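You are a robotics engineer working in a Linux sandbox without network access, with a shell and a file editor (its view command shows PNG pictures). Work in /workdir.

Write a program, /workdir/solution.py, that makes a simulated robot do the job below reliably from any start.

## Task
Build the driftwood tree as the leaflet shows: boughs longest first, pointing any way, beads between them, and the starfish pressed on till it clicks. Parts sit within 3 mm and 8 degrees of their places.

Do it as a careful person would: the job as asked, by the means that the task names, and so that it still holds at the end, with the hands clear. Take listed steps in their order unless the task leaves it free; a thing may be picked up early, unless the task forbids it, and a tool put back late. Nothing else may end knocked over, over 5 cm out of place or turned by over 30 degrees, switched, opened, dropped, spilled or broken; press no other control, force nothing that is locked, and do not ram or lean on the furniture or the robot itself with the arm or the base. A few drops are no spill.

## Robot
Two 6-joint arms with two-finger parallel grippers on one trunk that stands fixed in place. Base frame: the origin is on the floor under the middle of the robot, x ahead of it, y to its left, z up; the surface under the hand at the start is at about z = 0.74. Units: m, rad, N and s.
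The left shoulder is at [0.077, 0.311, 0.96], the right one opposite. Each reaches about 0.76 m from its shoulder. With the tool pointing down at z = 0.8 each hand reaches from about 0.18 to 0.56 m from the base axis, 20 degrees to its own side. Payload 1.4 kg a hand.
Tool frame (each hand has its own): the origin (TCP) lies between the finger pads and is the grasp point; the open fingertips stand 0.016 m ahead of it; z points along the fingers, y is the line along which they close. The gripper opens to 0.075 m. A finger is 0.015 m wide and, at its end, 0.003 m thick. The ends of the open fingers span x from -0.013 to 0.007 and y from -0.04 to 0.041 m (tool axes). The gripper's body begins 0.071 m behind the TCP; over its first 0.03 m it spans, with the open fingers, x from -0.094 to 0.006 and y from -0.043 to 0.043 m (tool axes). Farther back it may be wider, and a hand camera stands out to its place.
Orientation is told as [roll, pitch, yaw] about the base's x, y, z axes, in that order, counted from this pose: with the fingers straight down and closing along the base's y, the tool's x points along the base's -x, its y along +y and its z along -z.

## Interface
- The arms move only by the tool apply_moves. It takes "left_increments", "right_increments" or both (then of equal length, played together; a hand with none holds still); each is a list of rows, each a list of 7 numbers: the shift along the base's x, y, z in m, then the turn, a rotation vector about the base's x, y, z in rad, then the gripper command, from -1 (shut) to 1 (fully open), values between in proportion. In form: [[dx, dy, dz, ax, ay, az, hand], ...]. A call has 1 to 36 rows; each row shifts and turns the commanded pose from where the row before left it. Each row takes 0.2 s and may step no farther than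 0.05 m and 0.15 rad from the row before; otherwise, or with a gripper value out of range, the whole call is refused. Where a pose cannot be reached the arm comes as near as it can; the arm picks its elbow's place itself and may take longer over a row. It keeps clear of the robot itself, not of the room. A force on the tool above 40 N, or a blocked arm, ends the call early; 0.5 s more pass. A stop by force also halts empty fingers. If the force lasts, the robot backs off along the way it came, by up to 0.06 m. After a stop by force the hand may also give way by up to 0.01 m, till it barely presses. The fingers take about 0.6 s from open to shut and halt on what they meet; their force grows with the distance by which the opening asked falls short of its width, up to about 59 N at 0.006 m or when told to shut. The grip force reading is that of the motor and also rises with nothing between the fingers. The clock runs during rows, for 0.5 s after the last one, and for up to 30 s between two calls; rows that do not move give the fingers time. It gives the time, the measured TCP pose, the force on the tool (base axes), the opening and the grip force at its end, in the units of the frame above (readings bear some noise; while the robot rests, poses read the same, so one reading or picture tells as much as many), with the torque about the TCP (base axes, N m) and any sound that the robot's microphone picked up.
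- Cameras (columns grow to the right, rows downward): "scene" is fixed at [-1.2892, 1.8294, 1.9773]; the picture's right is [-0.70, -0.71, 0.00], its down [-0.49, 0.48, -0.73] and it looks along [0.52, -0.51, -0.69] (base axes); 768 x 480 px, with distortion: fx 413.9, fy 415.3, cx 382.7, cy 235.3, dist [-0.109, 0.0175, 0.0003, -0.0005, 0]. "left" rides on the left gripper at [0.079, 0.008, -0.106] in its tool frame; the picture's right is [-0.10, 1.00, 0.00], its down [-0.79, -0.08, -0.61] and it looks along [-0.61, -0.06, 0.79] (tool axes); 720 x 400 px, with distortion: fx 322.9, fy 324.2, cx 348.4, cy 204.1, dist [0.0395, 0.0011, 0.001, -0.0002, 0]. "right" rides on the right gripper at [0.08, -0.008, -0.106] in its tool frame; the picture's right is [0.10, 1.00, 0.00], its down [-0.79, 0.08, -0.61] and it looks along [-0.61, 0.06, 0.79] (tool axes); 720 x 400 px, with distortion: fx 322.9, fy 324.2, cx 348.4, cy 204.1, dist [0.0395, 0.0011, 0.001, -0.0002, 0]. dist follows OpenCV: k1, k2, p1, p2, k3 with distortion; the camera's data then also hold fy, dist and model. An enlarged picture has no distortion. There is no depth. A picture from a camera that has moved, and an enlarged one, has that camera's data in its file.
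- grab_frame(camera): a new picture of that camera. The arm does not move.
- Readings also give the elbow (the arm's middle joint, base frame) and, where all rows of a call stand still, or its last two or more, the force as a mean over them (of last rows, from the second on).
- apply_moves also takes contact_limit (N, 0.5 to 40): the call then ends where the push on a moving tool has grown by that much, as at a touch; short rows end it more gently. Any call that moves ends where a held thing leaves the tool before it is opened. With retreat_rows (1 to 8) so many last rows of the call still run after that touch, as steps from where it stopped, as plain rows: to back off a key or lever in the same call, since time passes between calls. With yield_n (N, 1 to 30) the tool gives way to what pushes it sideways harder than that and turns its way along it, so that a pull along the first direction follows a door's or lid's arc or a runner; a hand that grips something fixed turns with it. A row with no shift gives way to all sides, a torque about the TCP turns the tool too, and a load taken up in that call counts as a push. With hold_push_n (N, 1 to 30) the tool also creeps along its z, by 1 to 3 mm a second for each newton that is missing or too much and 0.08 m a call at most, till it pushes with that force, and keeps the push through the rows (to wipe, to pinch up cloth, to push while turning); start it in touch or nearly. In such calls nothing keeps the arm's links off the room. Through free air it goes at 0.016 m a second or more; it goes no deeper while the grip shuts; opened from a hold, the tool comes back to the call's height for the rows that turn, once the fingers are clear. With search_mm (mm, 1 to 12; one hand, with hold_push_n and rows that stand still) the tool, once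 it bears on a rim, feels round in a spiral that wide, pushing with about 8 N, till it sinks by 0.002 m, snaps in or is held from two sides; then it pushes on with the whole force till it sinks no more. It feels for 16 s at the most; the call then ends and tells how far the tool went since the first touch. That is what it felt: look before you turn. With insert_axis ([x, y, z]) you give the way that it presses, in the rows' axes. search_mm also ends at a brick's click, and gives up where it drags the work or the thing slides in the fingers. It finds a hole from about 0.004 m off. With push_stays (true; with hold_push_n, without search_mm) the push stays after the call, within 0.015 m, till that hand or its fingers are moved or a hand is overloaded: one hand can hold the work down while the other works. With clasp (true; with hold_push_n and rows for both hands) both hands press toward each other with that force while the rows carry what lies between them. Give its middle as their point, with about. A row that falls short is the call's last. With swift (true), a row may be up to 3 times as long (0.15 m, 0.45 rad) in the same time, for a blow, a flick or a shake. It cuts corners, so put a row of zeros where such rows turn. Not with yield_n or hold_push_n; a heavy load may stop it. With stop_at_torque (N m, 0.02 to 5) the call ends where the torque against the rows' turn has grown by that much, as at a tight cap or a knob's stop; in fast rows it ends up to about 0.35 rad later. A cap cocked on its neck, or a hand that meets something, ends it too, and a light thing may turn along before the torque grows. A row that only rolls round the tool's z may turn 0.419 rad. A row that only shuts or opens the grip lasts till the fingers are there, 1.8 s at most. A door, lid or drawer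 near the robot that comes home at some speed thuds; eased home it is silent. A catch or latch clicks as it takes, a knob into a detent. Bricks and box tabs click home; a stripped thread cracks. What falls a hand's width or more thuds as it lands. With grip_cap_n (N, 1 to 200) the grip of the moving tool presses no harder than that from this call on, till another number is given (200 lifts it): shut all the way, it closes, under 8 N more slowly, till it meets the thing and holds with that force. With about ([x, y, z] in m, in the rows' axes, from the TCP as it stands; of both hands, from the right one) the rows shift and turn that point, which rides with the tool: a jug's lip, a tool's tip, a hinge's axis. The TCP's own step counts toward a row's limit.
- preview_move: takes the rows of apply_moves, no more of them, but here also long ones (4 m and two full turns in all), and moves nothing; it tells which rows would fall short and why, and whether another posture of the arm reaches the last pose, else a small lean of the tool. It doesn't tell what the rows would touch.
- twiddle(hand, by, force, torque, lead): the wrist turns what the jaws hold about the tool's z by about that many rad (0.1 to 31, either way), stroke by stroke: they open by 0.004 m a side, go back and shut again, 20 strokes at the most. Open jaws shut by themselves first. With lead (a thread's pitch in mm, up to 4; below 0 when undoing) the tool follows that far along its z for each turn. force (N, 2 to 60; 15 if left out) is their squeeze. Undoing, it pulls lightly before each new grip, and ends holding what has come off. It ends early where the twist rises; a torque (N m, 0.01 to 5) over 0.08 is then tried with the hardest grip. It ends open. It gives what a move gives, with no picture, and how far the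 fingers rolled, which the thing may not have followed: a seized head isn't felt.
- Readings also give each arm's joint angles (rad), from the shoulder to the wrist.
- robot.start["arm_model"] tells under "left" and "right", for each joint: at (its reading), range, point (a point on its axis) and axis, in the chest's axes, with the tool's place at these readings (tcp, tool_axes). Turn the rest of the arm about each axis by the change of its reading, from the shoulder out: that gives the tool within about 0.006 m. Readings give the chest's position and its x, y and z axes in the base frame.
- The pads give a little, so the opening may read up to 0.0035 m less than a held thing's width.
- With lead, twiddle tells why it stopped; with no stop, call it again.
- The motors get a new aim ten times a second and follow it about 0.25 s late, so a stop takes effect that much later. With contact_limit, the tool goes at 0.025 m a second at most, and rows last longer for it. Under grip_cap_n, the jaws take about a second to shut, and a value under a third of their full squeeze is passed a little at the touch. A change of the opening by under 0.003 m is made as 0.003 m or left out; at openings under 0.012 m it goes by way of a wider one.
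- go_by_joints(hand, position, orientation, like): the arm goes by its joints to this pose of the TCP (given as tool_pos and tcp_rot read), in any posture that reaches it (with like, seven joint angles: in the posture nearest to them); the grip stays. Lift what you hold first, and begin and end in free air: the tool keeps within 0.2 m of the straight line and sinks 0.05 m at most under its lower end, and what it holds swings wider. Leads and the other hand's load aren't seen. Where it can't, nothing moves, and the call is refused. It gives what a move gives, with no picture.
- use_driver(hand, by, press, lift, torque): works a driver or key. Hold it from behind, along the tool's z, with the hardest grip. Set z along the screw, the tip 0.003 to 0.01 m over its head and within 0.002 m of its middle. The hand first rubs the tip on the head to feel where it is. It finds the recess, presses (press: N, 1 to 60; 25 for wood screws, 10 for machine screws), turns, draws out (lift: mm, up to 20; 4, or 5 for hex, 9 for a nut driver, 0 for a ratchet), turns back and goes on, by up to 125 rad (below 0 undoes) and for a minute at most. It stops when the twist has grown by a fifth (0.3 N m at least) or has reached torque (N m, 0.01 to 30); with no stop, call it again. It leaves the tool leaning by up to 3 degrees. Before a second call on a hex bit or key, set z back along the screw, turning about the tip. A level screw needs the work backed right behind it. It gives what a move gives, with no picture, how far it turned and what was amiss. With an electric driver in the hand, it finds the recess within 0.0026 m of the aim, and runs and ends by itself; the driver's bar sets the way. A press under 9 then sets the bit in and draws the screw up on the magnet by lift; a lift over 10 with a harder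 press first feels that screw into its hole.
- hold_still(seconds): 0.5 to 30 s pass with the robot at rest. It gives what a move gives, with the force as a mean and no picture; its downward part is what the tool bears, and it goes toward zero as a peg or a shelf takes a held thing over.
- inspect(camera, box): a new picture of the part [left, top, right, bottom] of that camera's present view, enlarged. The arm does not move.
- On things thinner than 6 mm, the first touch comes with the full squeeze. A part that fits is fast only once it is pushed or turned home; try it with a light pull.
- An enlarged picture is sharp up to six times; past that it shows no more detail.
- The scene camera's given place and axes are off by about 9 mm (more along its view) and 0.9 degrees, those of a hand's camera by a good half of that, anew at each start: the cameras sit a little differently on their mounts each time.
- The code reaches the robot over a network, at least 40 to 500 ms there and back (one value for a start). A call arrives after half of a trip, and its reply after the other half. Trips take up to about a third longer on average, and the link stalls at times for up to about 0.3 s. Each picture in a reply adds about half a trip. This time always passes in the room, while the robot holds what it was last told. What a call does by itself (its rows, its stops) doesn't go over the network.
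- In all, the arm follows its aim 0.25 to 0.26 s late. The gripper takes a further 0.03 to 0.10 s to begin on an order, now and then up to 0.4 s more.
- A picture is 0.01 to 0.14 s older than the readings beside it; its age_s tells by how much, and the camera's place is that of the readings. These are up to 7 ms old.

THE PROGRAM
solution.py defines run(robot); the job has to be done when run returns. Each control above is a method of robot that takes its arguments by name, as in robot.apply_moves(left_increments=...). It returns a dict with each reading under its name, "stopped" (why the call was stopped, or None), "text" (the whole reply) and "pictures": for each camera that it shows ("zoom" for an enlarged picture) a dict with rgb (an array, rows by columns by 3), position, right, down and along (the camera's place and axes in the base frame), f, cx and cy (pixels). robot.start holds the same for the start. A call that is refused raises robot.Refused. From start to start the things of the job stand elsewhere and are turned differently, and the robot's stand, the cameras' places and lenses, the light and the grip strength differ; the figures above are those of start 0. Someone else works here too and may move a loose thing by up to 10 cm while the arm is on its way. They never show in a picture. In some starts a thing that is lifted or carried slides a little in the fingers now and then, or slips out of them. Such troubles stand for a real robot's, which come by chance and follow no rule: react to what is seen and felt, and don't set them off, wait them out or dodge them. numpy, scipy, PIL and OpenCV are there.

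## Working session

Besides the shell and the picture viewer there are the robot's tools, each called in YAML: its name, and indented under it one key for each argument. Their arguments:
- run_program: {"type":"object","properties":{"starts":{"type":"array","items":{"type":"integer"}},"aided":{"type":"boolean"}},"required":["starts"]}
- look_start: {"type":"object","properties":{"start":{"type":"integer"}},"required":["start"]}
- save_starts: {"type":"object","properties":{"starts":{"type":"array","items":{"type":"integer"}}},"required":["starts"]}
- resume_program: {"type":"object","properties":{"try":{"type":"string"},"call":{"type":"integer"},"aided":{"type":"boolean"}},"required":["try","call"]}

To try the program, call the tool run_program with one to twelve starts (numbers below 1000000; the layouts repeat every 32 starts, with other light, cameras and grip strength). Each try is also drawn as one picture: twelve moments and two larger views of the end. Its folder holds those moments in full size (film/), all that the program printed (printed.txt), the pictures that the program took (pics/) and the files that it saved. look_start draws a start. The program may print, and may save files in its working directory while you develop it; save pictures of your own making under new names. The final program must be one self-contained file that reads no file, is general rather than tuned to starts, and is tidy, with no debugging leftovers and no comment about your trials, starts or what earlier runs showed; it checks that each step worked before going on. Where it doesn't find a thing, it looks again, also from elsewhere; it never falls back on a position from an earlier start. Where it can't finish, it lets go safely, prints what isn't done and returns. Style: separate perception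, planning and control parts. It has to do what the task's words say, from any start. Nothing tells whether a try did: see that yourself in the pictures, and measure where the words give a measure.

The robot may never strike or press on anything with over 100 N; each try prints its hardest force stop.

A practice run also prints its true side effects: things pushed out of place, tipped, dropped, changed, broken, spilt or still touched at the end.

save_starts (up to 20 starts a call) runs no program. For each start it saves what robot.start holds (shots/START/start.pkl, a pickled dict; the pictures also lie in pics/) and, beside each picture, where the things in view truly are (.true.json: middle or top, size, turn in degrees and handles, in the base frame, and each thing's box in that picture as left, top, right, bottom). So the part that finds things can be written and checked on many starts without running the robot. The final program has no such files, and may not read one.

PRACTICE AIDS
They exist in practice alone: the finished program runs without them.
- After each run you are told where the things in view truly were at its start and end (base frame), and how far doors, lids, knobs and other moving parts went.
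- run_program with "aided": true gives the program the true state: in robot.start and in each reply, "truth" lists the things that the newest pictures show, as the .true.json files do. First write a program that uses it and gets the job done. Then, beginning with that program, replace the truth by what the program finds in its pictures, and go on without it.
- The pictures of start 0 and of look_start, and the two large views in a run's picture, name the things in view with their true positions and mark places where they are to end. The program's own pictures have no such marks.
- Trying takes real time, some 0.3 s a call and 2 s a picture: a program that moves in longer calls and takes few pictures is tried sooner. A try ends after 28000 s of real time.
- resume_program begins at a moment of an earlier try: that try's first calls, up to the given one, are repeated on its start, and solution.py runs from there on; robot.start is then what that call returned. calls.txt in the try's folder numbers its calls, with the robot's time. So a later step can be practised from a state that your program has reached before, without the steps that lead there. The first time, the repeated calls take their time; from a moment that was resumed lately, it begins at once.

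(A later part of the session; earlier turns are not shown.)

```bash
cd /workdir && cat src/b_views.py
```

```text
# ======================================================================================
# Perception: pictures, and what is found in them
# ======================================================================================

def blurred(image, sigma):
    return cv2.GaussianBlur(image, (0, 0), sigma)


def peak_offset(values):
    """Where the parabola through three neighbouring values peaks, counted from the middle one."""
    before, middle, after = values
    return float(np.clip((after - before) / max(2 * (2 * middle - before - after), 1e-9), -0.5, 0.5))


def finger_outline(opening, sense):
    """The corners of one finger in the tool's frame."""
    end, root = FINGERTIP[2], FINGERTIP[2] - FINGER_LENGTH
    points = np.array([[x, y, end] for x in (0.005, -0.006) for y in (0.0, 0.003)]
                      + [[x, y, root] for x in (0.008, -0.078) for y in (0.0, 0.031)])
    return (points + [0, opening / 2, 0]) * [1, sense, 1]


class View:
    """An undistorted picture of a hand's camera, with the best estimate of where it was taken from."""

    def __init__(self, picture, arm, joints, opening):
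        self.rgb = np.asarray(picture["rgb"])
        self.f, self.centre = picture["f"], np.array([picture["cx"], picture["cy"]])
        self.arm, self.joints, self.opening = arm, joints, opening
        self.reading = picture_pose(picture) @ arm.told_mount.inverse()
        self.update()

    def update(self):
        self.tool = self.arm.true_pose(self.reading, self.joints)
        self.camera = self.tool @ self.arm.mount

    def project(self, points):
        local = self.camera.local(points)
        return local[..., :2] / np.maximum(local[..., 2:], 1e-3) * self.f + self.centre

    def rays(self, pixels):
        flat = (np.asarray(pixels, float) - self.centre) / self.f
        return unit(np.concatenate([flat, np.ones_like(flat[..., :1])], -1)) @ self.camera.R.T

    def on_plane(self, pixels, point, normal=UP):
        rays = self.rays(pixels)
        return self.camera.p + rays * ((point - self.camera.p) @ normal / (rays @ normal))[..., None]

    def grain(self, point, normal=UP):
        """The length of a pixel, the long way, on a surface through `point`."""
        sight = point - self.camera.p
        return (sight @ sight) / max(abs(sight @ normal), 1e-6) / self.f

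    def tones(self):
        """The logarithms of the colours, whose differences do not depend on the exposure."""
        return np.log(self.rgb.astype(np.float32) + 8)

    def covered(self, solids):
        """Which pixels these convex solids, each given by its corners, take up."""
        mask = np.zeros(self.rgb.shape[:2], np.uint8)
        for solid in solids:
            outline = cv2.convexHull(np.clip(self.project(solid), -3e4, 3e4).round().astype(np.int32))
            cv2.fillConvexPoly(mask, outline, 1)
        return mask > 0

    def own_hand(self):
        body = corners(np.array([-0.043, 0, -0.09]), [0.052, 0.075, 0.021])
        return [self.tool @ solid for solid in (finger_outline(self.opening, 1), finger_outline(self.opening, -1), body)]


class Sheet:
    """A view redrawn to scale on a rectangle in space, whose rows follow one another along `down`."""

    def __init__(self, view, centre, down, right, half, step, hidden=None):
        self.centre, self.down, self.right, self.step = centre, down, right, step
        self.middle = np.round(np.array(half) / step).astype(int)
        self.u, self.v = (np.arange(-count, count + 1) * step for count in self.middle)
        self.points = centre + self.u[:, None, None] * down + self.v[None, :, None] * right
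        pixels = view.project(self.points).astype(np.float32)
        tones, excess = view.tones(), step * view.f / np.linalg.norm(centre - view.camera.p)
        self.tones = cv2.remap(blurred(tones, 0.4 * excess) if excess > 1.5 else tones, pixels, None,
                               cv2.INTER_LINEAR, borderMode=cv2.BORDER_REPLICATE)
        clear = ~view.covered(view.own_hand() if hidden is None else hidden)
        self.seen = cv2.remap(clear.astype(np.uint8), pixels, None, cv2.INTER_NEAREST) > 0

    @staticmethod
    def flat(view, centre, half, step, heading=0.0, hidden=None):
        return Sheet(view, centre, level(heading), level(heading + np.pi / 2), half, step, hidden)

    def place(self, row, column):
        return self.centre + ((row - self.middle[0]) * self.down + (column - self.middle[1]) * self.right) * self.step

    def well_seen(self, margin):
        """Where all within `margin` is in plain sight."""
        return cv2.distanceTransform(np.pad(self.seen, 1).astype(np.uint8), cv2.DIST_L2, 3)[1:-1, 1:-1] * self.step > margin

    def peaks(self, response, threshold, spacing):
        """The local maxima of a response, as (row, column) between the pixels."""
        highest = ndimage.maximum_filter(response, int(spacing / self.step) | 1)
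        found = np.argwhere(((response == highest) & (response > threshold))[1:-1, 1:-1]) + 1
        return [(i + peak_offset(response[i - 1:i + 2, j]), j + peak_offset(response[i, j - 1:j + 2])) for i, j in found]


def find_fingertips(views):
    """The pixels of the two open fingertips in whole pictures taken before different backgrounds."""
    tones = [blurred(view.tones(), 0.5) for view in views]
    warmth = [1.4 * image[..., 0] - image[..., 2] - 0.4 * np.median(image[:len(image) // 3, :, 0]) for image in tones]
    backdrop = np.max(warmth, 0).astype(np.float32)
    view, zoom, tips = views[0], 4, []
    for sense in (-1, 1):
        expected = view.project(view.tool @ (FINGERTIP + [0, sense * view.opening / 2, 0])).round().astype(int)
        left, top = expected - [45, 65]
        window = cv2.resize(backdrop[top:top + 150, left:left + 90], None, fx=zoom, fy=zoom, interpolation=cv2.INTER_CUBIC)
        dark = window < (np.percentile(window[-10 * zoom:], 30) + np.median(window[:50 * zoom])) / 2
        labels = cv2.connectedComponents(dark.astype(np.uint8))[1]
        rooted = labels[-1][labels[-1] > 0]
        if not len(rooted):
            raise Setback("a fingertip is not to be seen")
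        rows, columns = np.nonzero(labels == np.bincount(rooted).argmax())
        end = rows < rows.min() + 2 * zoom
        tips.append((np.array([columns[end].mean(), rows.min() - 0.5]) + 0.5) / zoom - 0.5 + [left, top])
    return np.array(tips)


def find_stone(views):
    """The middle of the stand's stone: a grey patch with warm-coloured table all round it."""
    step, scores = 0.004, []
    radius = np.hypot(*np.mgrid[-25:26, -25:26]) * step
    for view in views:
        sheet = Sheet.flat(view, np.array([0.45, 0.0, STONE_Z - 0.01]), (0.32, 0.55), step)
        seen = sheet.seen.astype(np.float32)
        warmth = (sheet.tones[..., 0] - sheet.tones[..., 2]) * seen
        means, shares = [], []
        for area in (radius < 0.055, (radius > 0.082) & (radius < 0.1)):
            kernel = (area / area.sum()).astype(np.float32)
            shares.append(cv2.filter2D(seen, -1, kernel, borderType=cv2.BORDER_CONSTANT))
            means.append(cv2.filter2D(warmth, -1, kernel, borderType=cv2.BORDER_CONSTANT) / np.maximum(shares[-1], 1e-3))
        scores.append(np.where(np.minimum(*shares) > 0.55, means[1] - means[0], 0.0))
    scores = np.array(scores)
    score = blurred(scores.sum(0) / (np.count_nonzero(scores, axis=0) + 1), 2)
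    best = np.unravel_index(score.argmax(), score.shape)
    return sheet.place(*best) if score[best] > 0.12 else None


@dataclass(eq=False)
class Mark:
    """The hole of a bead or of a bough, as one view shows it."""
    view: View
    pixel: np.ndarray
    kind: str

    def place(self, floor=BOARD_Z):
        return self.view.on_plane(self.pixel, UP * (floor + height_of(self.kind)))


def height_of(kind):
    return {"bough": BOUGH_HEIGHT, "rod": ROD_TOP - BOARD_Z}.get(kind, BEAD_HEIGHT)


def hole_response(sheet):
    """How much darker each spot is than the darkest point of a hole's rim round it."""
    value = blurred(sheet.tones.max(2), 0.0013 / sheet.step)
    rim = [np.round(level(angle)[:2] * 0.0065 / sheet.step).astype(int) for angle in np.arange(12) * 30 * DEG]
    response = np.min([np.roll(value, shift, (0, 1)) for shift in rim], 0) - value
    return np.where(sheet.well_seen(0.008), response, 0)


def hole_middle(sheet, row, column):
    """The middle of the dark spot at this pixel."""
    reach = int(0.0075 / sheet.step)
    i, j = int(round(row)), int(round(column))
    value = sheet.tones[i - reach:i + reach + 1, j - reach:j + reach + 1].max(2)
    offsets = np.mgrid[-reach:reach + 1, -reach:reach + 1]
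    radius = np.hypot(*offsets) * sheet.step
    rim, pit = np.percentile(value[radius > 0.0055], 30), np.percentile(value[radius < 0.003], 70)
    weight = np.clip((rim - value) / max(rim - pit, 0.05) * 2 - 0.5, 0, 1) * (radius < 0.006) + 1e-9
    return sheet.place(*(np.array([i, j]) + (offsets * weight).sum((1, 2)) / weight.sum()))


def kind_at(view, place):
    """What lies round this hole: a bead of some colour, a bough, or nothing known."""
    sheet = Sheet.flat(view, place, (0.032, 0.032), 0.001)
    radius = np.hypot(*np.meshgrid(sheet.u, sheet.v))
    red, green, blue = own = np.median(sheet.tones[(radius > 0.0055) & (radius < 0.009)], 0)
    if red - green < -0.22:
        return "green" if green - blue > 0.15 else "teal"
    far, near = sheet.seen & (radius > 0.024), sheet.well_seen(0.002) & (radius > 0.008) & (radius < 0.024)
    if far.sum() < 600 or near.sum() < 900:
        return None
    ground = np.median(sheet.tones[far], 0)
    along, across = np.gradient(blurred(sheet.tones.mean(2), 1.0))
    edges = (along + 1j * across)[near]
    straightness = abs(np.sum(edges ** 2)) / np.sum(abs(edges) ** 2)
    if red - blue > ground[0] - ground[2]:
        return None
    if straightness > 0.55:
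        return "bough" if own.mean() < ground.mean() + 0.3 else None
    return "white" if own.mean() > ground.mean() - 0.1 and red - blue < 0.18 else None


def find_marks(view, centre=WORK_MIDDLE, half=WORK_HALF):
    sheet = Sheet.flat(view, np.array([*centre[:2], BOARD_Z + BOUGH_HEIGHT]), half, 0.001)
    marks = []
    for row, column in sheet.peaks(hole_response(sheet), 0.17, 0.02):
        place = hole_middle(sheet, row, column)
        steep = unit(view.camera.p - place)[2] > np.sin(22 * DEG)
        kind = kind_at(view, place) if steep and view.grain(place) < 0.0028 else None
        if kind:
            marks.append(Mark(view, view.project(place), kind))
    return marks


class RodSight:
    """The rod's two edges as one view shows them between two heights, sought within `reach` of `guess`."""

    STEP = 0.0002

    def __init__(self, view, guess, low, high, reach, hidden=None):
        self.view, self.high = view, high
        self.sight = unit((guess - view.camera.p) * [1, 1, 0])
        self.right = np.cross(self.sight, UP)
        self.top = np.array([guess[0], guess[1], high])
        sheet = Sheet(view, self.top - UP * (high - low) / 2, -UP, self.right, ((high - low) / 2, reach + 0.008), self.STEP, hidden)
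        edges, seen = self._edges(sheet, 0.001)[::5], sheet.well_seen(0.0006)[::5]
        drops = (sheet.u[::5] - sheet.u[0]) / self.STEP
        leans = np.arange(-4, 5) * 0.3 * DEG
        scores = []
        for lean in leans:
            columns = np.clip(np.arange(len(sheet.v)) + np.round(lean * drops).astype(int)[:, None], 0, len(sheet.v) - 1)
            weights = np.take_along_axis(seen, columns, 1)
            profile = (np.take_along_axis(edges, columns, 1) * weights).sum(0) / (weights.sum(0) + 4)
            scores.append(self._paired(profile) * (1 - 0.1 * (lean / leans[-1]) ** 2))
        scores = np.where(abs(sheet.v) <= reach, scores, 0)
        row, column = np.unravel_index(scores.argmax(), scores.shape)
        self.offsets, self.scores = sheet.v, scores.max(0)
        self.score, self.lean = scores[row, column], leans[row]
        self.offset = sheet.v[column] + self.STEP * (peak_offset(scores[row, column - 1:column + 2]) if self.score > 0 else 0)

    @staticmethod
    def _edges(sheet, smoothing):
        slope = np.gradient(cv2.GaussianBlur(sheet.tones, (0, 0), sigmaX=0.8, sigmaY=smoothing / sheet.step), axis=1)
        colour = slope[..., 0] - slope[..., 2]
        strength = np.hypot(slope.mean(2), 1.5 * colour)
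        return strength / (strength + 0.04)

    def _paired(self, edges):
        """How strong the weaker of two edges a rod's width apart is, less what lies outside them."""
        inner, outer = round(ROD_RADIUS / self.STEP), round((ROD_RADIUS + 0.0014) / self.STEP)
        sides = [np.roll(edges, sense * inner, -1) - 0.6 * np.roll(edges, sense * outer, -1) for sense in (1, -1)]
        return 0.6 * np.minimum(*sides) + 0.2 * sum(sides)

    @property
    def found(self):
        return self.score > 0.2

    def point(self, height):
        """Where the rod's axis seems to be at this height."""
        return self.top + self.right * (self.offset + self.lean * (self.high - height)) + UP * (height - self.high)

    def tip(self, reach):
        """The mark of the rod's tip, sought within `reach` of its height: the cone's outline, and no more rod beyond it."""
        sheet = Sheet(self.view, self.point(ROD_TOP), unit(UP - self.right * self.lean), self.right, (reach + 0.016, 0.006), self.STEP)
        edges = self._edges(sheet, 0.0003)
        cone, shaft = round(ROD_CONE / self.STEP), round(0.008 / self.STEP)
        rows = np.flatnonzero(abs(sheet.u) <= reach)[:, None]
        widths = np.round(np.linspace(ROD_RADIUS, ROD_FLAT, cone) / self.STEP).astype(int)
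        paired = self._paired(edges)[:, sheet.middle[1]]
        taper = [edges[rows + np.arange(-cone, 0), sheet.middle[1] + sense * widths].mean(1) for sense in (1, -1)]
        scores = (np.minimum(*taper) + paired[rows - cone - np.arange(shaft)].mean(1)
                  - 1.5 * np.maximum(paired[rows + np.arange(-cone // 3, shaft)], 0).mean(1))
        return Mark(self.view, self.view.project(sheet.place(rows[scores.argmax(), 0], sheet.middle[1])), "rod")


def bough_heading(views, hole):
    """Roughly the way that a bough's edges and grain run near its hole."""
    total = 0j
    for view in views:
        sheet = Sheet.flat(view, hole, (0.035, 0.035), 0.001)
        along, across = np.gradient(blurred(sheet.tones.mean(2), 1.2))
        radius = np.hypot(*np.meshgrid(sheet.u, sheet.v))
        total += np.sum((along + 1j * across)[sheet.well_seen(0.003) & (radius > 0.007) & (radius < 0.03)] ** 2)
    return wrap(np.angle(total) / 2 + np.pi / 2, np.pi)


def bough_reaches(view, hole, heading, others):
    """How far a bough reaches from its hole, for each end in sight. It is streaked, and greyer than the ground."""
    sheet = Sheet.flat(view, hole, (0.125, 0.03), 0.001, heading)
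    seen = sheet.well_seen(0.0015)
    for other in others:
        seen &= np.linalg.norm((sheet.points - other)[..., :2], axis=2) > BEAD_RADIUS + 0.004
    band = abs(sheet.v) < 0.019
    usable = seen[:, band].mean(1) > 0.85
    middle = usable & (abs(sheet.u) < 0.028) & (abs(sheet.u) > 0.006)
    if middle.sum() < 15:
        return []
    slope = np.gradient(cv2.GaussianBlur(sheet.tones.mean(2), (0, 0), sigmaX=0.8, sigmaY=1.5), axis=1)
    slope = np.where(seen, slope, 0)[:, band]
    streaks = np.minimum(np.maximum(slope, 0).sum(1), np.maximum(-slope, 0).sum(1))
    warmth = cv2.blur(sheet.tones[..., 0] - sheet.tones[..., 2], (9, 3))
    grey = np.minimum(warmth[:, :10].max(1), warmth[:, -10:].max(1)) - warmth[:, abs(sheet.v) < 0.01].min(1)
    grey_share = np.clip((np.median(grey[middle]) - 0.06) * 5, 0, 0.5)
    profile = ((1 - grey_share) * np.clip(streaks / np.median(streaks[middle]), 0, 1)
               + grey_share * np.clip(grey / max(np.median(grey[middle]), 0.05), 0, 1))
    evidence, eye, reaches = np.where(usable, profile - 0.48, -0.01), view.camera.p - hole, []
    for sense in (1, -1):
        outward = slice(sheet.middle[0], None, sense)
        end = int(np.cumsum(evidence[outward]).argmax())
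        if 25 < end < 118 and usable[outward][end - 4:end + 7].all():
            reach, toward = end * sheet.step, sense * eye @ level(heading)
            reaches.append(reach + 0.0015 - max(toward - reach, 0) * 0.6 * BOUGH_HEIGHT / eye[2])
    return reaches
```

```bash
cd /workdir && cat src/b_wstar.py src/c_calib.py src/d_bench.py src/e_plan.py
```

```text
def star_outline(count):
    """Points along the star's ten edges and on its tips, in the plane (y, z), with their outward normals."""
    points, normals = [], []
    for angle in np.arange(5) * 72 * DEG:
        out, across = np.array([np.sin(angle), np.cos(angle)]), np.array([np.cos(angle), -np.sin(angle)])
        for sense in (1, -1):
            notch = STAR_NOTCH * (out * np.cos(36 * DEG) + sense * across * np.sin(36 * DEG))
            end = out * (STAR_RADIUS - 0.003) + sense * across * STAR_TIP_WIDTH / 2
            along = unit(end - notch)
            points += [notch + (end - notch) * share for share in (np.arange(count) + 0.7) / count]
            normals += [sense * np.array([along[1], -along[0]])] * count
        points.append(out * STAR_RADIUS)
        normals.append(out)
    return np.array(points), np.array(normals)


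def star_hints(view, centre, half):
    """Places and turns at which the edges in this view run like those of a lying star, the likeliest first."""
    sheet = Sheet.flat(view, np.array([*centre[:2], BOARD_Z + 0.006]), half, 0.001)
    tones = blurred(sheet.tones, 1.0)
    doubled = sum((along + 1j * across) ** 2 for along, across in map(np.gradient, (tones.mean(2), tones[..., 0] - tones[..., 2])))
    doubled = (doubled / (abs(doubled) + 0.012 ** 2) * sheet.well_seen(0.003))
    facing = [cv2.dilate(blurred((doubled * np.exp(-2j * angle)).real.clip(0).astype(np.float32) ** 3, 1.0), np.ones((4, 4)))[::2, ::2]
              for angle in np.arange(20) * 9 * DEG]
    points, normals = (values[:, 0] + 1j * values[:, 1] for values in star_outline(3))
    scores = []
    for spin in np.exp(1j * np.arange(8) * 9 * DEG):
        scores.append(np.mean([np.roll(facing[round(np.angle(normal) / (9 * DEG)) % 20], (-round(point.real / 0.002), -round(point.imag / 0.002)), (0, 1))
                               for point, normal in zip(points * spin, normals * spin)], 0))
    best = blurred(np.max(scores, 0), 0.7)
    best -= 0.6 * cv2.blur(np.mean(facing, 0), (30, 30))
    found = np.argwhere((best == ndimage.maximum_filter(best, 21)) & (best > 0.2))
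    hints = [(best[i, j], sheet.place(2 * i, 2 * j), np.pi / 2 + 9 * DEG * np.argmax([score[i, j] for score in scores])) for i, j in found]
    return sorted(hints, key=lambda hint: -hint[0])


def lying_star(place, heading, dip=8 * DEG):
    """The pose of a star that lies with its top pointing along `heading`."""
    top = level(heading) * np.cos(dip) - UP * np.sin(dip)
    across = level(heading - np.pi / 2)
    return Pose(place, np.column_stack([np.cross(across, top), across, top]))


class StarFit:
    """Judges poses of the starfish by how well its edges fall on edges in some views."""

    def __init__(self, views, hidden=lambda view: view.own_hand()):
        self.views = views
        self.images = [np.dstack([blurred(view.tones(), 0.6), ~view.covered(hidden(view))]).astype(np.float32) for view in views]
        points, normals = star_outline(5)
        bare = (abs(points[:, 0]) > SOCKET_RADIUS + 0.002) | (points[:, 1] > -0.008)
        self.points, self.normals = np.insert(points[bare], 0, 0, 1), np.insert(normals[bare], 0, 0, 1)

    def _edges(self, eye):
        """The edges seen from `eye`, all in the star's frame: points, the normals across them, and weights."""
        face = np.array([np.sign(eye[0]) * STAR_THICKNESS / 2, 0, 0])
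        wall = self.normals @ unit(eye) > 0.15
        toward = unit(eye * [1, 1, 0])
        aside = np.cross(UP, toward)
        flanks = [(sense * aside * SOCKET_RADIUS + UP * z, sense * aside) for sense in (1, -1)
                  for z in np.linspace(SOCKET_MOUTH + 0.002, SOCKET_SHOULDER - 0.006, 5)]
        ring = [toward * np.cos(angle) + aside * np.sin(angle) for angle in np.arange(-5, 6) * 15 * DEG]
        if eye[2] < SOCKET_MOUTH - 0.1 * np.linalg.norm(eye):
            mouth = [(-ray * (SOCKET_RADIUS - 0.0007) + UP * SOCKET_MOUTH, -ray - UP) for ray in ring]
            mouth += [(sense * ray * ROD_RADIUS + UP * SOCKET_MOUTH, ray) for ray in ring[1::2] for sense in (1, -1)]
        else:
            mouth = [(ray * (SOCKET_RADIUS - 0.0007) + UP * SOCKET_MOUTH, ray - UP) for ray in ring]
        socket = np.array(flanks + mouth)
        points = np.vstack([self.points + face, (self.points - face)[wall], socket[:, 0]])
        normals = np.vstack([self.normals, self.normals[wall], unit(socket[:, 1])])
        return points, normals, np.r_[np.where(wall, 0.6, 1), np.full(wall.sum(), 0.6), np.ones(len(socket))]

    def scores(self, pose, changes, spread):
        """For each change (a shift, then a turn) of `pose`: the share of the edges that show within `spread`."""
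        axes = Rotation.from_rotvec(changes[:, 3:]).as_matrix() @ pose.R
        total, weight = 0.0, 0.0
        for view, image in zip(self.views, self.images):
            points, normals, weights = self._edges(pose.local(view.camera.p))
            sides = np.vstack([points - normals * spread, points + normals * spread])
            pixels = view.project(sides @ axes.transpose(0, 2, 1) + (pose.p + changes[:, None, :3])).astype(np.float32)
            inner, outer = np.split(cv2.remap(image, pixels, None, cv2.INTER_LINEAR), 2, axis=1)
            step, seen = (inner - outer)[..., :3], np.minimum(inner[..., 3], outer[..., 3]) > 0.99
            contrast = np.hypot(step.mean(2), step[..., 0] - step[..., 2])
            total = total + np.where(seen, contrast / (contrast + 0.12), 0.3) @ weights
            weight += weights.sum()
        return total / weight

    def refine(self, pose, shift, angle, spreads):
        """The best pose about `shift` and `angle` from this one, by ever closer random trials, and its score."""
        random, covariance = np.random.default_rng(0), np.diag(np.repeat([shift, angle], 3) ** 2)
        for spread in spreads:
            changes = random.multivariate_normal(np.zeros(6), covariance, 250)
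            best = changes[np.argsort(-self.scores(pose, changes, spread))[:25]]
            mean = best.mean(0)
            pose, covariance = Pose(pose.p + mean[:3], turn(mean[3:]) @ pose.R), 0.3 * covariance + 0.7 * best.T @ best / len(best)
        return pose, self.scores(pose, np.zeros((1, 6)), 0.0008)[0]

    def settle(self, pose):
        return self.refine(pose, 0.002, 5 * DEG, np.geomspace(0.0015, 0.0005, 14))

    def from_hint(self, place, heading):
        """Tries the socket in each of the five notches."""
        first = [self.refine(lying_star(place, heading + k * 72 * DEG), 0.003, 10 * DEG, np.geomspace(0.0025, 0.001, 10))
                 for k in range(5)]
        pose = max(first, key=lambda fit: fit[1])[0]
        turned = [Pose(pose.p, pose.R @ turn([k * 72 * DEG, 0, 0])) for k in range(5)]
        return max(map(self.settle, turned), key=lambda fit: fit[1])


# ======================================================================================
# Perception: the arms' errors, from seeing the same things from many sides
# ======================================================================================

def crossing(marks, height=None):
    """The point nearest to the marks' lines of sight; at this height if one is given."""
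    normal, right = np.zeros((3, 3)), np.zeros(3)
    for mark in marks:
        ray, eye = mark.view.rays(mark.pixel), mark.view.camera.p
        across = (np.eye(3) - np.outer(ray, ray)) * (ray[2] / (eye[2] - BOARD_Z)) ** 2
        normal, right = normal + across, right + across @ eye
    if height is None:
        return np.linalg.solve(normal, right)
    return np.append(np.linalg.solve(normal[:2, :2], right[:2] - normal[:2, 2] * height), height)


def group_marks(marks_by_view, tolerance, shift_limit):
    """Sorts the marks of all views by part. The marks of one view may all be off by the same shift."""
    groups, places = [], []
    for marks in marks_by_view:
        seen = [mark.place() for mark in marks]
        pairs = {}
        if marks and groups:
            gaps = np.array(seen)[:, None] - np.array([np.mean(group, 0) for group in places])[None]
            gaps[np.array([[mark.kind != group[0].kind for group in groups] for mark in marks])] = 1.0
            shifts = [np.zeros(3)] + [gap for gap in gaps.reshape(-1, 3) if np.linalg.norm(gap) < shift_limit]
            misfits = [np.linalg.norm(gaps - shift, axis=2) for shift in shifts]
            best = int(np.argmin([np.minimum(misfit.min(1), tolerance).sum() + 0.1 * np.linalg.norm(shift)
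                                  for misfit, shift in zip(misfits, shifts)]))
            pairs = {i: row.argmin() for i, row in enumerate(misfits[best]) if row.min() < tolerance}
            seen = [place - shifts[best] for place in seen]
        for i, mark in enumerate(marks):
            if i not in pairs:
                pairs[i] = len(groups)
                groups.append([])
                places.append([])
            groups[pairs[i]].append(mark)
            places[pairs[i]].append(seen[i])
    return groups


class Calibration:
    """Estimates both arms' errors from the holes, the rod and the fingertips that their cameras have shown."""

    def __init__(self, arms):
        self.arms = arms
        self.fingertips = {}  # by side: a view, and the two tips' pixels in it
        self.marks = {}  # by view
        self.groups = []
        self.rod_tips = []

    def add(self, view):
        self.marks[view] = find_marks(view)

    def _misfits(self, arms, holes):
        """In millimetres, or in what is about as likely as one."""
        misfits = [0.5 * arm.errors / arm.ERROR_SPREAD for arm in arms]
        for arm in arms:
            view, pixels = self.fingertips[arm.side]
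            tips = FINGERTIP + np.outer([-1, 1], [0, FULL_OPENING / 2 + FINGERTIP_HALF_THICKNESS, 0])
            misfits.append((view.project(view.tool @ tips) - pixels).ravel())
        for marks in holes:
            place = crossing(marks, BOARD_Z + height_of(marks[0].kind))
            misfits += [(mark.view.project(place) - mark.pixel) * 300 / mark.view.f for mark in marks]
        return np.concatenate(misfits)

    def _solve(self, arms, holes):
        views = {mark.view for marks in holes for mark in marks} | {self.fingertips[arm.side][0] for arm in arms}

        def misfits(errors):
            for arm, own in zip(arms, errors.reshape(len(arms), -1)):
                if np.any(arm.errors != own):
                    arm.errors = own.copy()
                    for view in views:
                        if view.arm is arm:
                            view.update()
            return self._misfits(arms, holes)

        fit = optimize.least_squares(misfits, np.concatenate([arm.errors for arm in arms]), loss="soft_l1", f_scale=0.7,
                                     x_scale=np.tile(Arm.ERROR_SPREAD, len(arms)), ftol=1e-3, max_nfev=12)
        left_over = misfits(fit.x)
        for view in self.marks:
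            view.update()
        return np.median(abs(left_over))

    def fit_mount(self, arm, views):
        self.fingertips[arm.side] = views[0], find_fingertips(views)
        self._solve([arm], [])
        for view in views:
            view.update()

    def fit(self, arms, stages):
        """Each stage groups the marks anew, with its tolerance and shift limit. Gives the typical misfit."""
        by_view = sorted((marks for view, marks in self.marks.items() if view.arm in arms), key=len, reverse=True)
        for tolerance, shift_limit in stages:
            self.groups = [marks for marks in group_marks(by_view, tolerance, shift_limit) if len(marks) > 1]
            tips = [mark for mark in self.rod_tips if mark.view.arm in arms]
            misfit = self._solve(arms, self.groups + [tips] * (len(tips) > 1))
        return misfit


# ======================================================================================
# Perception: what lies where
# ======================================================================================

@dataclass(eq=False)
class Part:
    """A loose part. For a bead or a bough, its frame has its origin at the top of the hole, and x along the bough."""
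    kind: str
    pose: Pose
    floor: float = BOARD_Z
    length: float = 0.03
    marks: list = field(default_factory=list)
    reaches: list = field(default_factory=list)

    @property
    def height(self):
        """From its origin down to where it bears on the part below it."""
        return -SOCKET_MOUTH if self.kind == "star" else height_of(self.kind)

    def miss(self, mark):
        """How far a mark's line of sight passes from this part's hole."""
        return np.linalg.norm(np.cross(mark.view.rays(mark.pixel), self.pose.p - mark.view.camera.p))

    @property
    def certain(self):
        """Whether its marks cross at a good angle."""
        rays = np.array([mark.view.rays(mark.pixel) for mark in self.marks]).reshape(-1, 3)
        return len(rays) > 1 and (rays @ rays.T).min() < np.cos(12 * DEG)

    def locate(self):
        """Sets the part where its marks cross."""
        if self.certain:
            self.floor = crossing(self.marks)[2] - self.height
            usual = min((TABLE_Z, BOARD_Z), key=lambda height: abs(height - self.floor))
            self.floor = usual if abs(usual - self.floor) < 0.0042 else self.floor
        place = crossing(self.marks, self.floor + self.height)
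        heading = bearing(self.pose.R[:, 0])
        if self.kind == "bough":
            heading += wrap(bough_heading([mark.view for mark in self.marks], place) - heading, np.pi)
        self.pose = Pose(place, turn(UP * heading))

    def balls(self):
        if self.kind == "star":
            arms = [row_of_balls(np.zeros(3), 0.03 * np.array([0, np.sin(angle), np.cos(angle)]), 0.006, 0.01)
                    for angle in np.arange(5) * 72 * DEG]
            return np.vstack(arms + [[0, 0, (SOCKET_MOUTH + SOCKET_SHOULDER) / 2, 0.014]])
        half = self.length / 2 - 0.012 if self.kind == "bough" else 0.0
        return row_of_balls([-half, 0, -self.height / 2], [half, 0, -self.height / 2], 0.013, 0.015)

    def blocks(self):
        if self.kind == "star":
            return [block(place, place, ball[3], 0, place[2] + ball[3] - 0.002) for ball in self.balls() for place in [self.pose @ ball[:3]]]
        half, radius = (self.length / 2 - 0.014, 0.016) if self.kind == "bough" else (0.0, BEAD_RADIUS)
        return [block(self.pose @ [-half, 0, 0], self.pose @ [half, 0, 0], radius, self.pose.p[2] - self.height, self.pose.p[2])]


class Bench:
    """The stand, the parts on its rod, and the loose parts."""

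    def __init__(self, tip):
        self.tip = tip
        self.tree = []
        self.parts = []
        self.vacated = []  # where boughs have lain, and their headings

    def rod(self, height):
        return np.array([*self.tip[:2], height])

    @property
    def seat(self):
        """The height on which the next part comes to rest."""
        return STONE_Z + sum(part.height for part in self.tree)

    def blocks(self, without=None, rod_margin=0.0):
        leaflet = self.tip[0] + 0.3
        fixed = [block([0.03, -0.33], [0.03, 0.33], 0.1, 0.0, 0.86),
                 block(self.tip, self.tip, 2.0, 0, TABLE_Z - 0.003),
                 block(self.tip, self.tip, STONE_RADIUS, 0, STONE_Z),
                 block(self.tip, self.tip, ROD_RADIUS + rod_margin, 0, self.tip[2] + rod_margin),
                 block([leaflet, -1], [leaflet, 1], 0.1, 0, 0.95)]
        return fixed + [each for part in self.parts + self.tree if part is not without for each in part.blocks()]

    def _on_stand(self, mark):
        axis = row_of_balls(self.rod(STONE_Z - 0.005), self.rod(self.seat + 0.005), 0, 0.005)[:, :3]
        return np.linalg.norm(np.cross(mark.view.rays(mark.pixel), axis - mark.view.camera.p), axis=1).min() < 0.015

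    def note(self, view, marks):
        """Takes in what a view shows, and gives the parts that it shows."""
        shown = []
        for mark in marks:
            if self._on_stand(mark):
                continue
            alike = [part for part in self.parts if part.kind == mark.kind and part not in shown and part.miss(mark) < 0.012]
            part = min(alike, key=lambda each: each.miss(mark), default=None)
            if part is None:
                part = Part(mark.kind, Pose(mark.place(), np.eye(3)))
                self.parts.append(part)
            part.marks.append(mark)
            part.locate()
            shown.append(part)
        beads = [part.pose.p for part in self.parts if part.kind in BEAD_COLOURS]
        for part in shown:
            if part.kind == "bough" and view.grain(part.pose.p) < 0.002:
                part.reaches += bough_reaches(view, part.pose.p, bearing(part.pose.R[:, 0]), beads)
        return shown

    def sort_boughs(self):
        """Gives each bough the length, of those that are still wanted, that suits its measured reaches."""
        boughs = [part for part in self.parts if part.kind == "bough" and part.reaches]
        lengths = np.array(BOUGH_LENGTHS[sum(part.kind == "bough" for part in self.tree):])
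        misfits = np.array([(np.minimum(abs(2 * np.array(part.reaches)[:, None] - lengths), 0.018) - 0.012).sum(0)
                            for part in boughs]).reshape(len(boughs), len(lengths))
        for part in boughs:
            part.length = 2 * np.median(part.reaches)
        pairs = {lengths[j]: boughs[i] for i, j in zip(*optimize.linear_sum_assignment(np.minimum(misfits, 0))) if misfits[i, j] < 0}
        for length, part in pairs.items():
            part.length = length
        return pairs


# ======================================================================================
# Planning: what is in the way, and ways round it
# ======================================================================================

def gaps(balls, blocks):
    """For each block, its smallest gap to these balls (x, y, z, radius)."""
    blocks = np.asarray(blocks)
    start, span = blocks[:, :2], blocks[:, 2:4] - blocks[:, :2]
    offsets = balls[:, None, :2] - start
    share = np.clip((offsets * span).sum(2) / np.maximum((span * span).sum(1), 1e-9), 0, 1)
    sideways = np.linalg.norm(offsets - share[..., None] * span, axis=2) - blocks[:, 4]
    upright = np.maximum(blocks[:, 5] - balls[:, 2:3], balls[:, 2:3] - blocks[:, 6])
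    outside = np.hypot(np.maximum(sideways, 0), np.maximum(upright, 0))
    return np.min(outside + np.minimum(np.maximum(sideways, upright), 0) - balls[:, 3:], 0)


def clearance(balls, blocks):
    return gaps(balls, blocks).min()


@functools.lru_cache(maxsize=None)
def finger_balls(opening):
    """Balls that fill the two fingers, in the tool's frame."""
    rows = []
    for depth in (0.002, 0.006, 0.012, 0.02, 0.03, 0.043, 0.058, 0.075):
        radius, z = 0.0015 + 0.16 * depth, FINGERTIP[2] - depth
        for y in (opening / 2 + radius, -opening / 2 - radius):
            rows.append(row_of_balls([0.006 - radius, y, z], [-0.005 - 0.8 * depth + radius, y, z], radius, 0.002 + 1.5 * radius))
    return np.vstack(rows)


BODY_BALLS = np.vstack([row_of_balls([x, -0.05, -0.087], [x, 0.05, -0.087], 0.016, 0.014) for x in (-0.079, -0.056, -0.032, -0.009)]
                       + [row_of_balls([-0.09, -0.04, -0.075], [-0.09, 0.04, -0.075], 0.004, 0.007),
                          row_of_balls([-0.044, 0, -0.12], [-0.044, 0, -0.17], 0.042, 0.03),
                          row_of_balls([0.0, 0, -0.135], [0.06, 0, -0.135], 0.02, 0.02)])


class Shape:
    """An arm with its hand and what that holds, as balls."""

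    def __init__(self, arm, opening=FULL_OPENING, load=()):
        self.arm = arm
        self.fingers = finger_balls(round(opening, 3))
        self.body = np.vstack([BODY_BALLS, [*(arm.mount @ np.array([0, 0, -0.01])), 0.024]])
        self.whole = np.vstack([self.fingers, self.body, *load])

    def at(self, pose, balls=None):
        balls = self.whole if balls is None else balls
        placed = np.column_stack([pose @ balls[:, :3], balls[:, 3]])
        joints = self.arm.joints_at(pose)
        if joints is None or balls is self.fingers:
            return placed
        elbow, wrist = self.arm.chain(joints)[1][2:4]
        return np.vstack([placed, row_of_balls(elbow, wrist, 0.04, 0.04)])

    def blocks(self, pose, margin=0.0):
        coarse = np.vstack([self.whole[self.whole[:, 3] > 0.008], self.fingers[:8]])
        return [block(ball, ball, ball[3] + margin, ball[2] - ball[3] - margin, ball[2] + ball[3] + margin)
                for ball in self.at(pose, coarse)]


def joint_way(arm, start, goal, step=0.02):
    """Poses from `start` to `goal` along a straight line in joint angles, which keeps within their limits."""
    first, last = arm.joints_at(start), arm.joints_at(goal)
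    if first is None or last is None:
        return start.way_to(goal, step, 0.1)
    for count in itertools.count(len(start.way_to(goal, step, 3 * step))):
        way = [arm.chain(first + (last - first) * k)[0] for k in np.arange(count + 1) / count]
        if all(len(a.way_to(b, step * 1.1, step * 3.3)) == 1 for a, b in zip(way, way[1:])):
            return way[1:-1] + [goal]


def rest_pose(side):
    sense = 1 if side == "left" else -1
    return Pose(np.array([0.27, sense * 0.38, 1.03]), tool_axes(sense * 5 * DEG, 18 * DEG))


def detours(arm, pose):
    """Poses that an arm might pass on its way from or to this one."""
    back = unit((arm.shoulder - pose.p) * [1, 1, 0])
    poses = [pose.shifted(UP * rise + back * retreat)
             for rise, retreat in ((0.05, 0), (0.02, 0.07), (0.12, 0.02), (0.08, 0.12), (max(1.06 - pose.p[2], 0.03), 0.1))]
    return [pose for pose in poses if arm.slack(pose) > 2 * DEG]


def plan_route(shape, start, goal, blocks, margin=0.02):
    """Legs that lead from `start` to `goal` clear of the blocks; None if there are none."""
    arm = shape.arm
    margins = np.minimum(np.min([gaps(shape.at(pose), blocks) for pose in (start, goal)], 0) - 0.004, margin)

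    @functools.lru_cache(maxsize=None)
    def free(i, j):
        return all(np.all(gaps(shape.at(pose), blocks) > margins) for pose in joint_way(arm, stops[i], stops[j]))

    leaving, arriving = detours(arm, start), detours(arm, goal)
    stops = [start, goal, rest_pose(arm.side)] + leaving + arriving
    first, last = [[]] + [[3 + k] for k in range(len(leaving))], [[]] + [[3 + len(leaving) + k] for k in range(len(arriving))]
    routes = [[0, *a, *b, *c, 1] for a in first for b in ([], [2]) for c in last]
    routes.sort(key=lambda route: sum(np.linalg.norm(stops[i].p - stops[j].p) + 0.05 for i, j in zip(route, route[1:])))
    for route in routes:
        legs = list(zip(route, route[1:]))
        if all(free(*leg) for leg in legs):
            return [joint_way(arm, stops[i], stops[j]) for i, j in legs]
    return None


def viewpoint(arm, target, heading, elevation, distance, blocks):
    """A pose within reach and clear of the blocks whose camera sees `target` as nearly as may be this way."""
    shape = Shape(arm)
    changes = itertools.product((0, -1, 1, -2, 2, -3, 3, -4, 4), (0, -1, 1, -2, 2, -3, -4, -5), (0, 1, 2, 3, 4))
    for swing, rise, back in sorted(changes, key=lambda change: np.linalg.norm(change)):
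        steepness = abs(elevation) + rise * 6 * DEG
        pose = arm.aimed(target, heading + swing * 9 * DEG, np.copysign(steepness, elevation), distance + back * 0.03)
        if steepness > 15 * DEG and arm.slack(pose) > 4 * DEG and clearance(shape.at(pose), blocks) > 0.025:
            return pose
    return None
```

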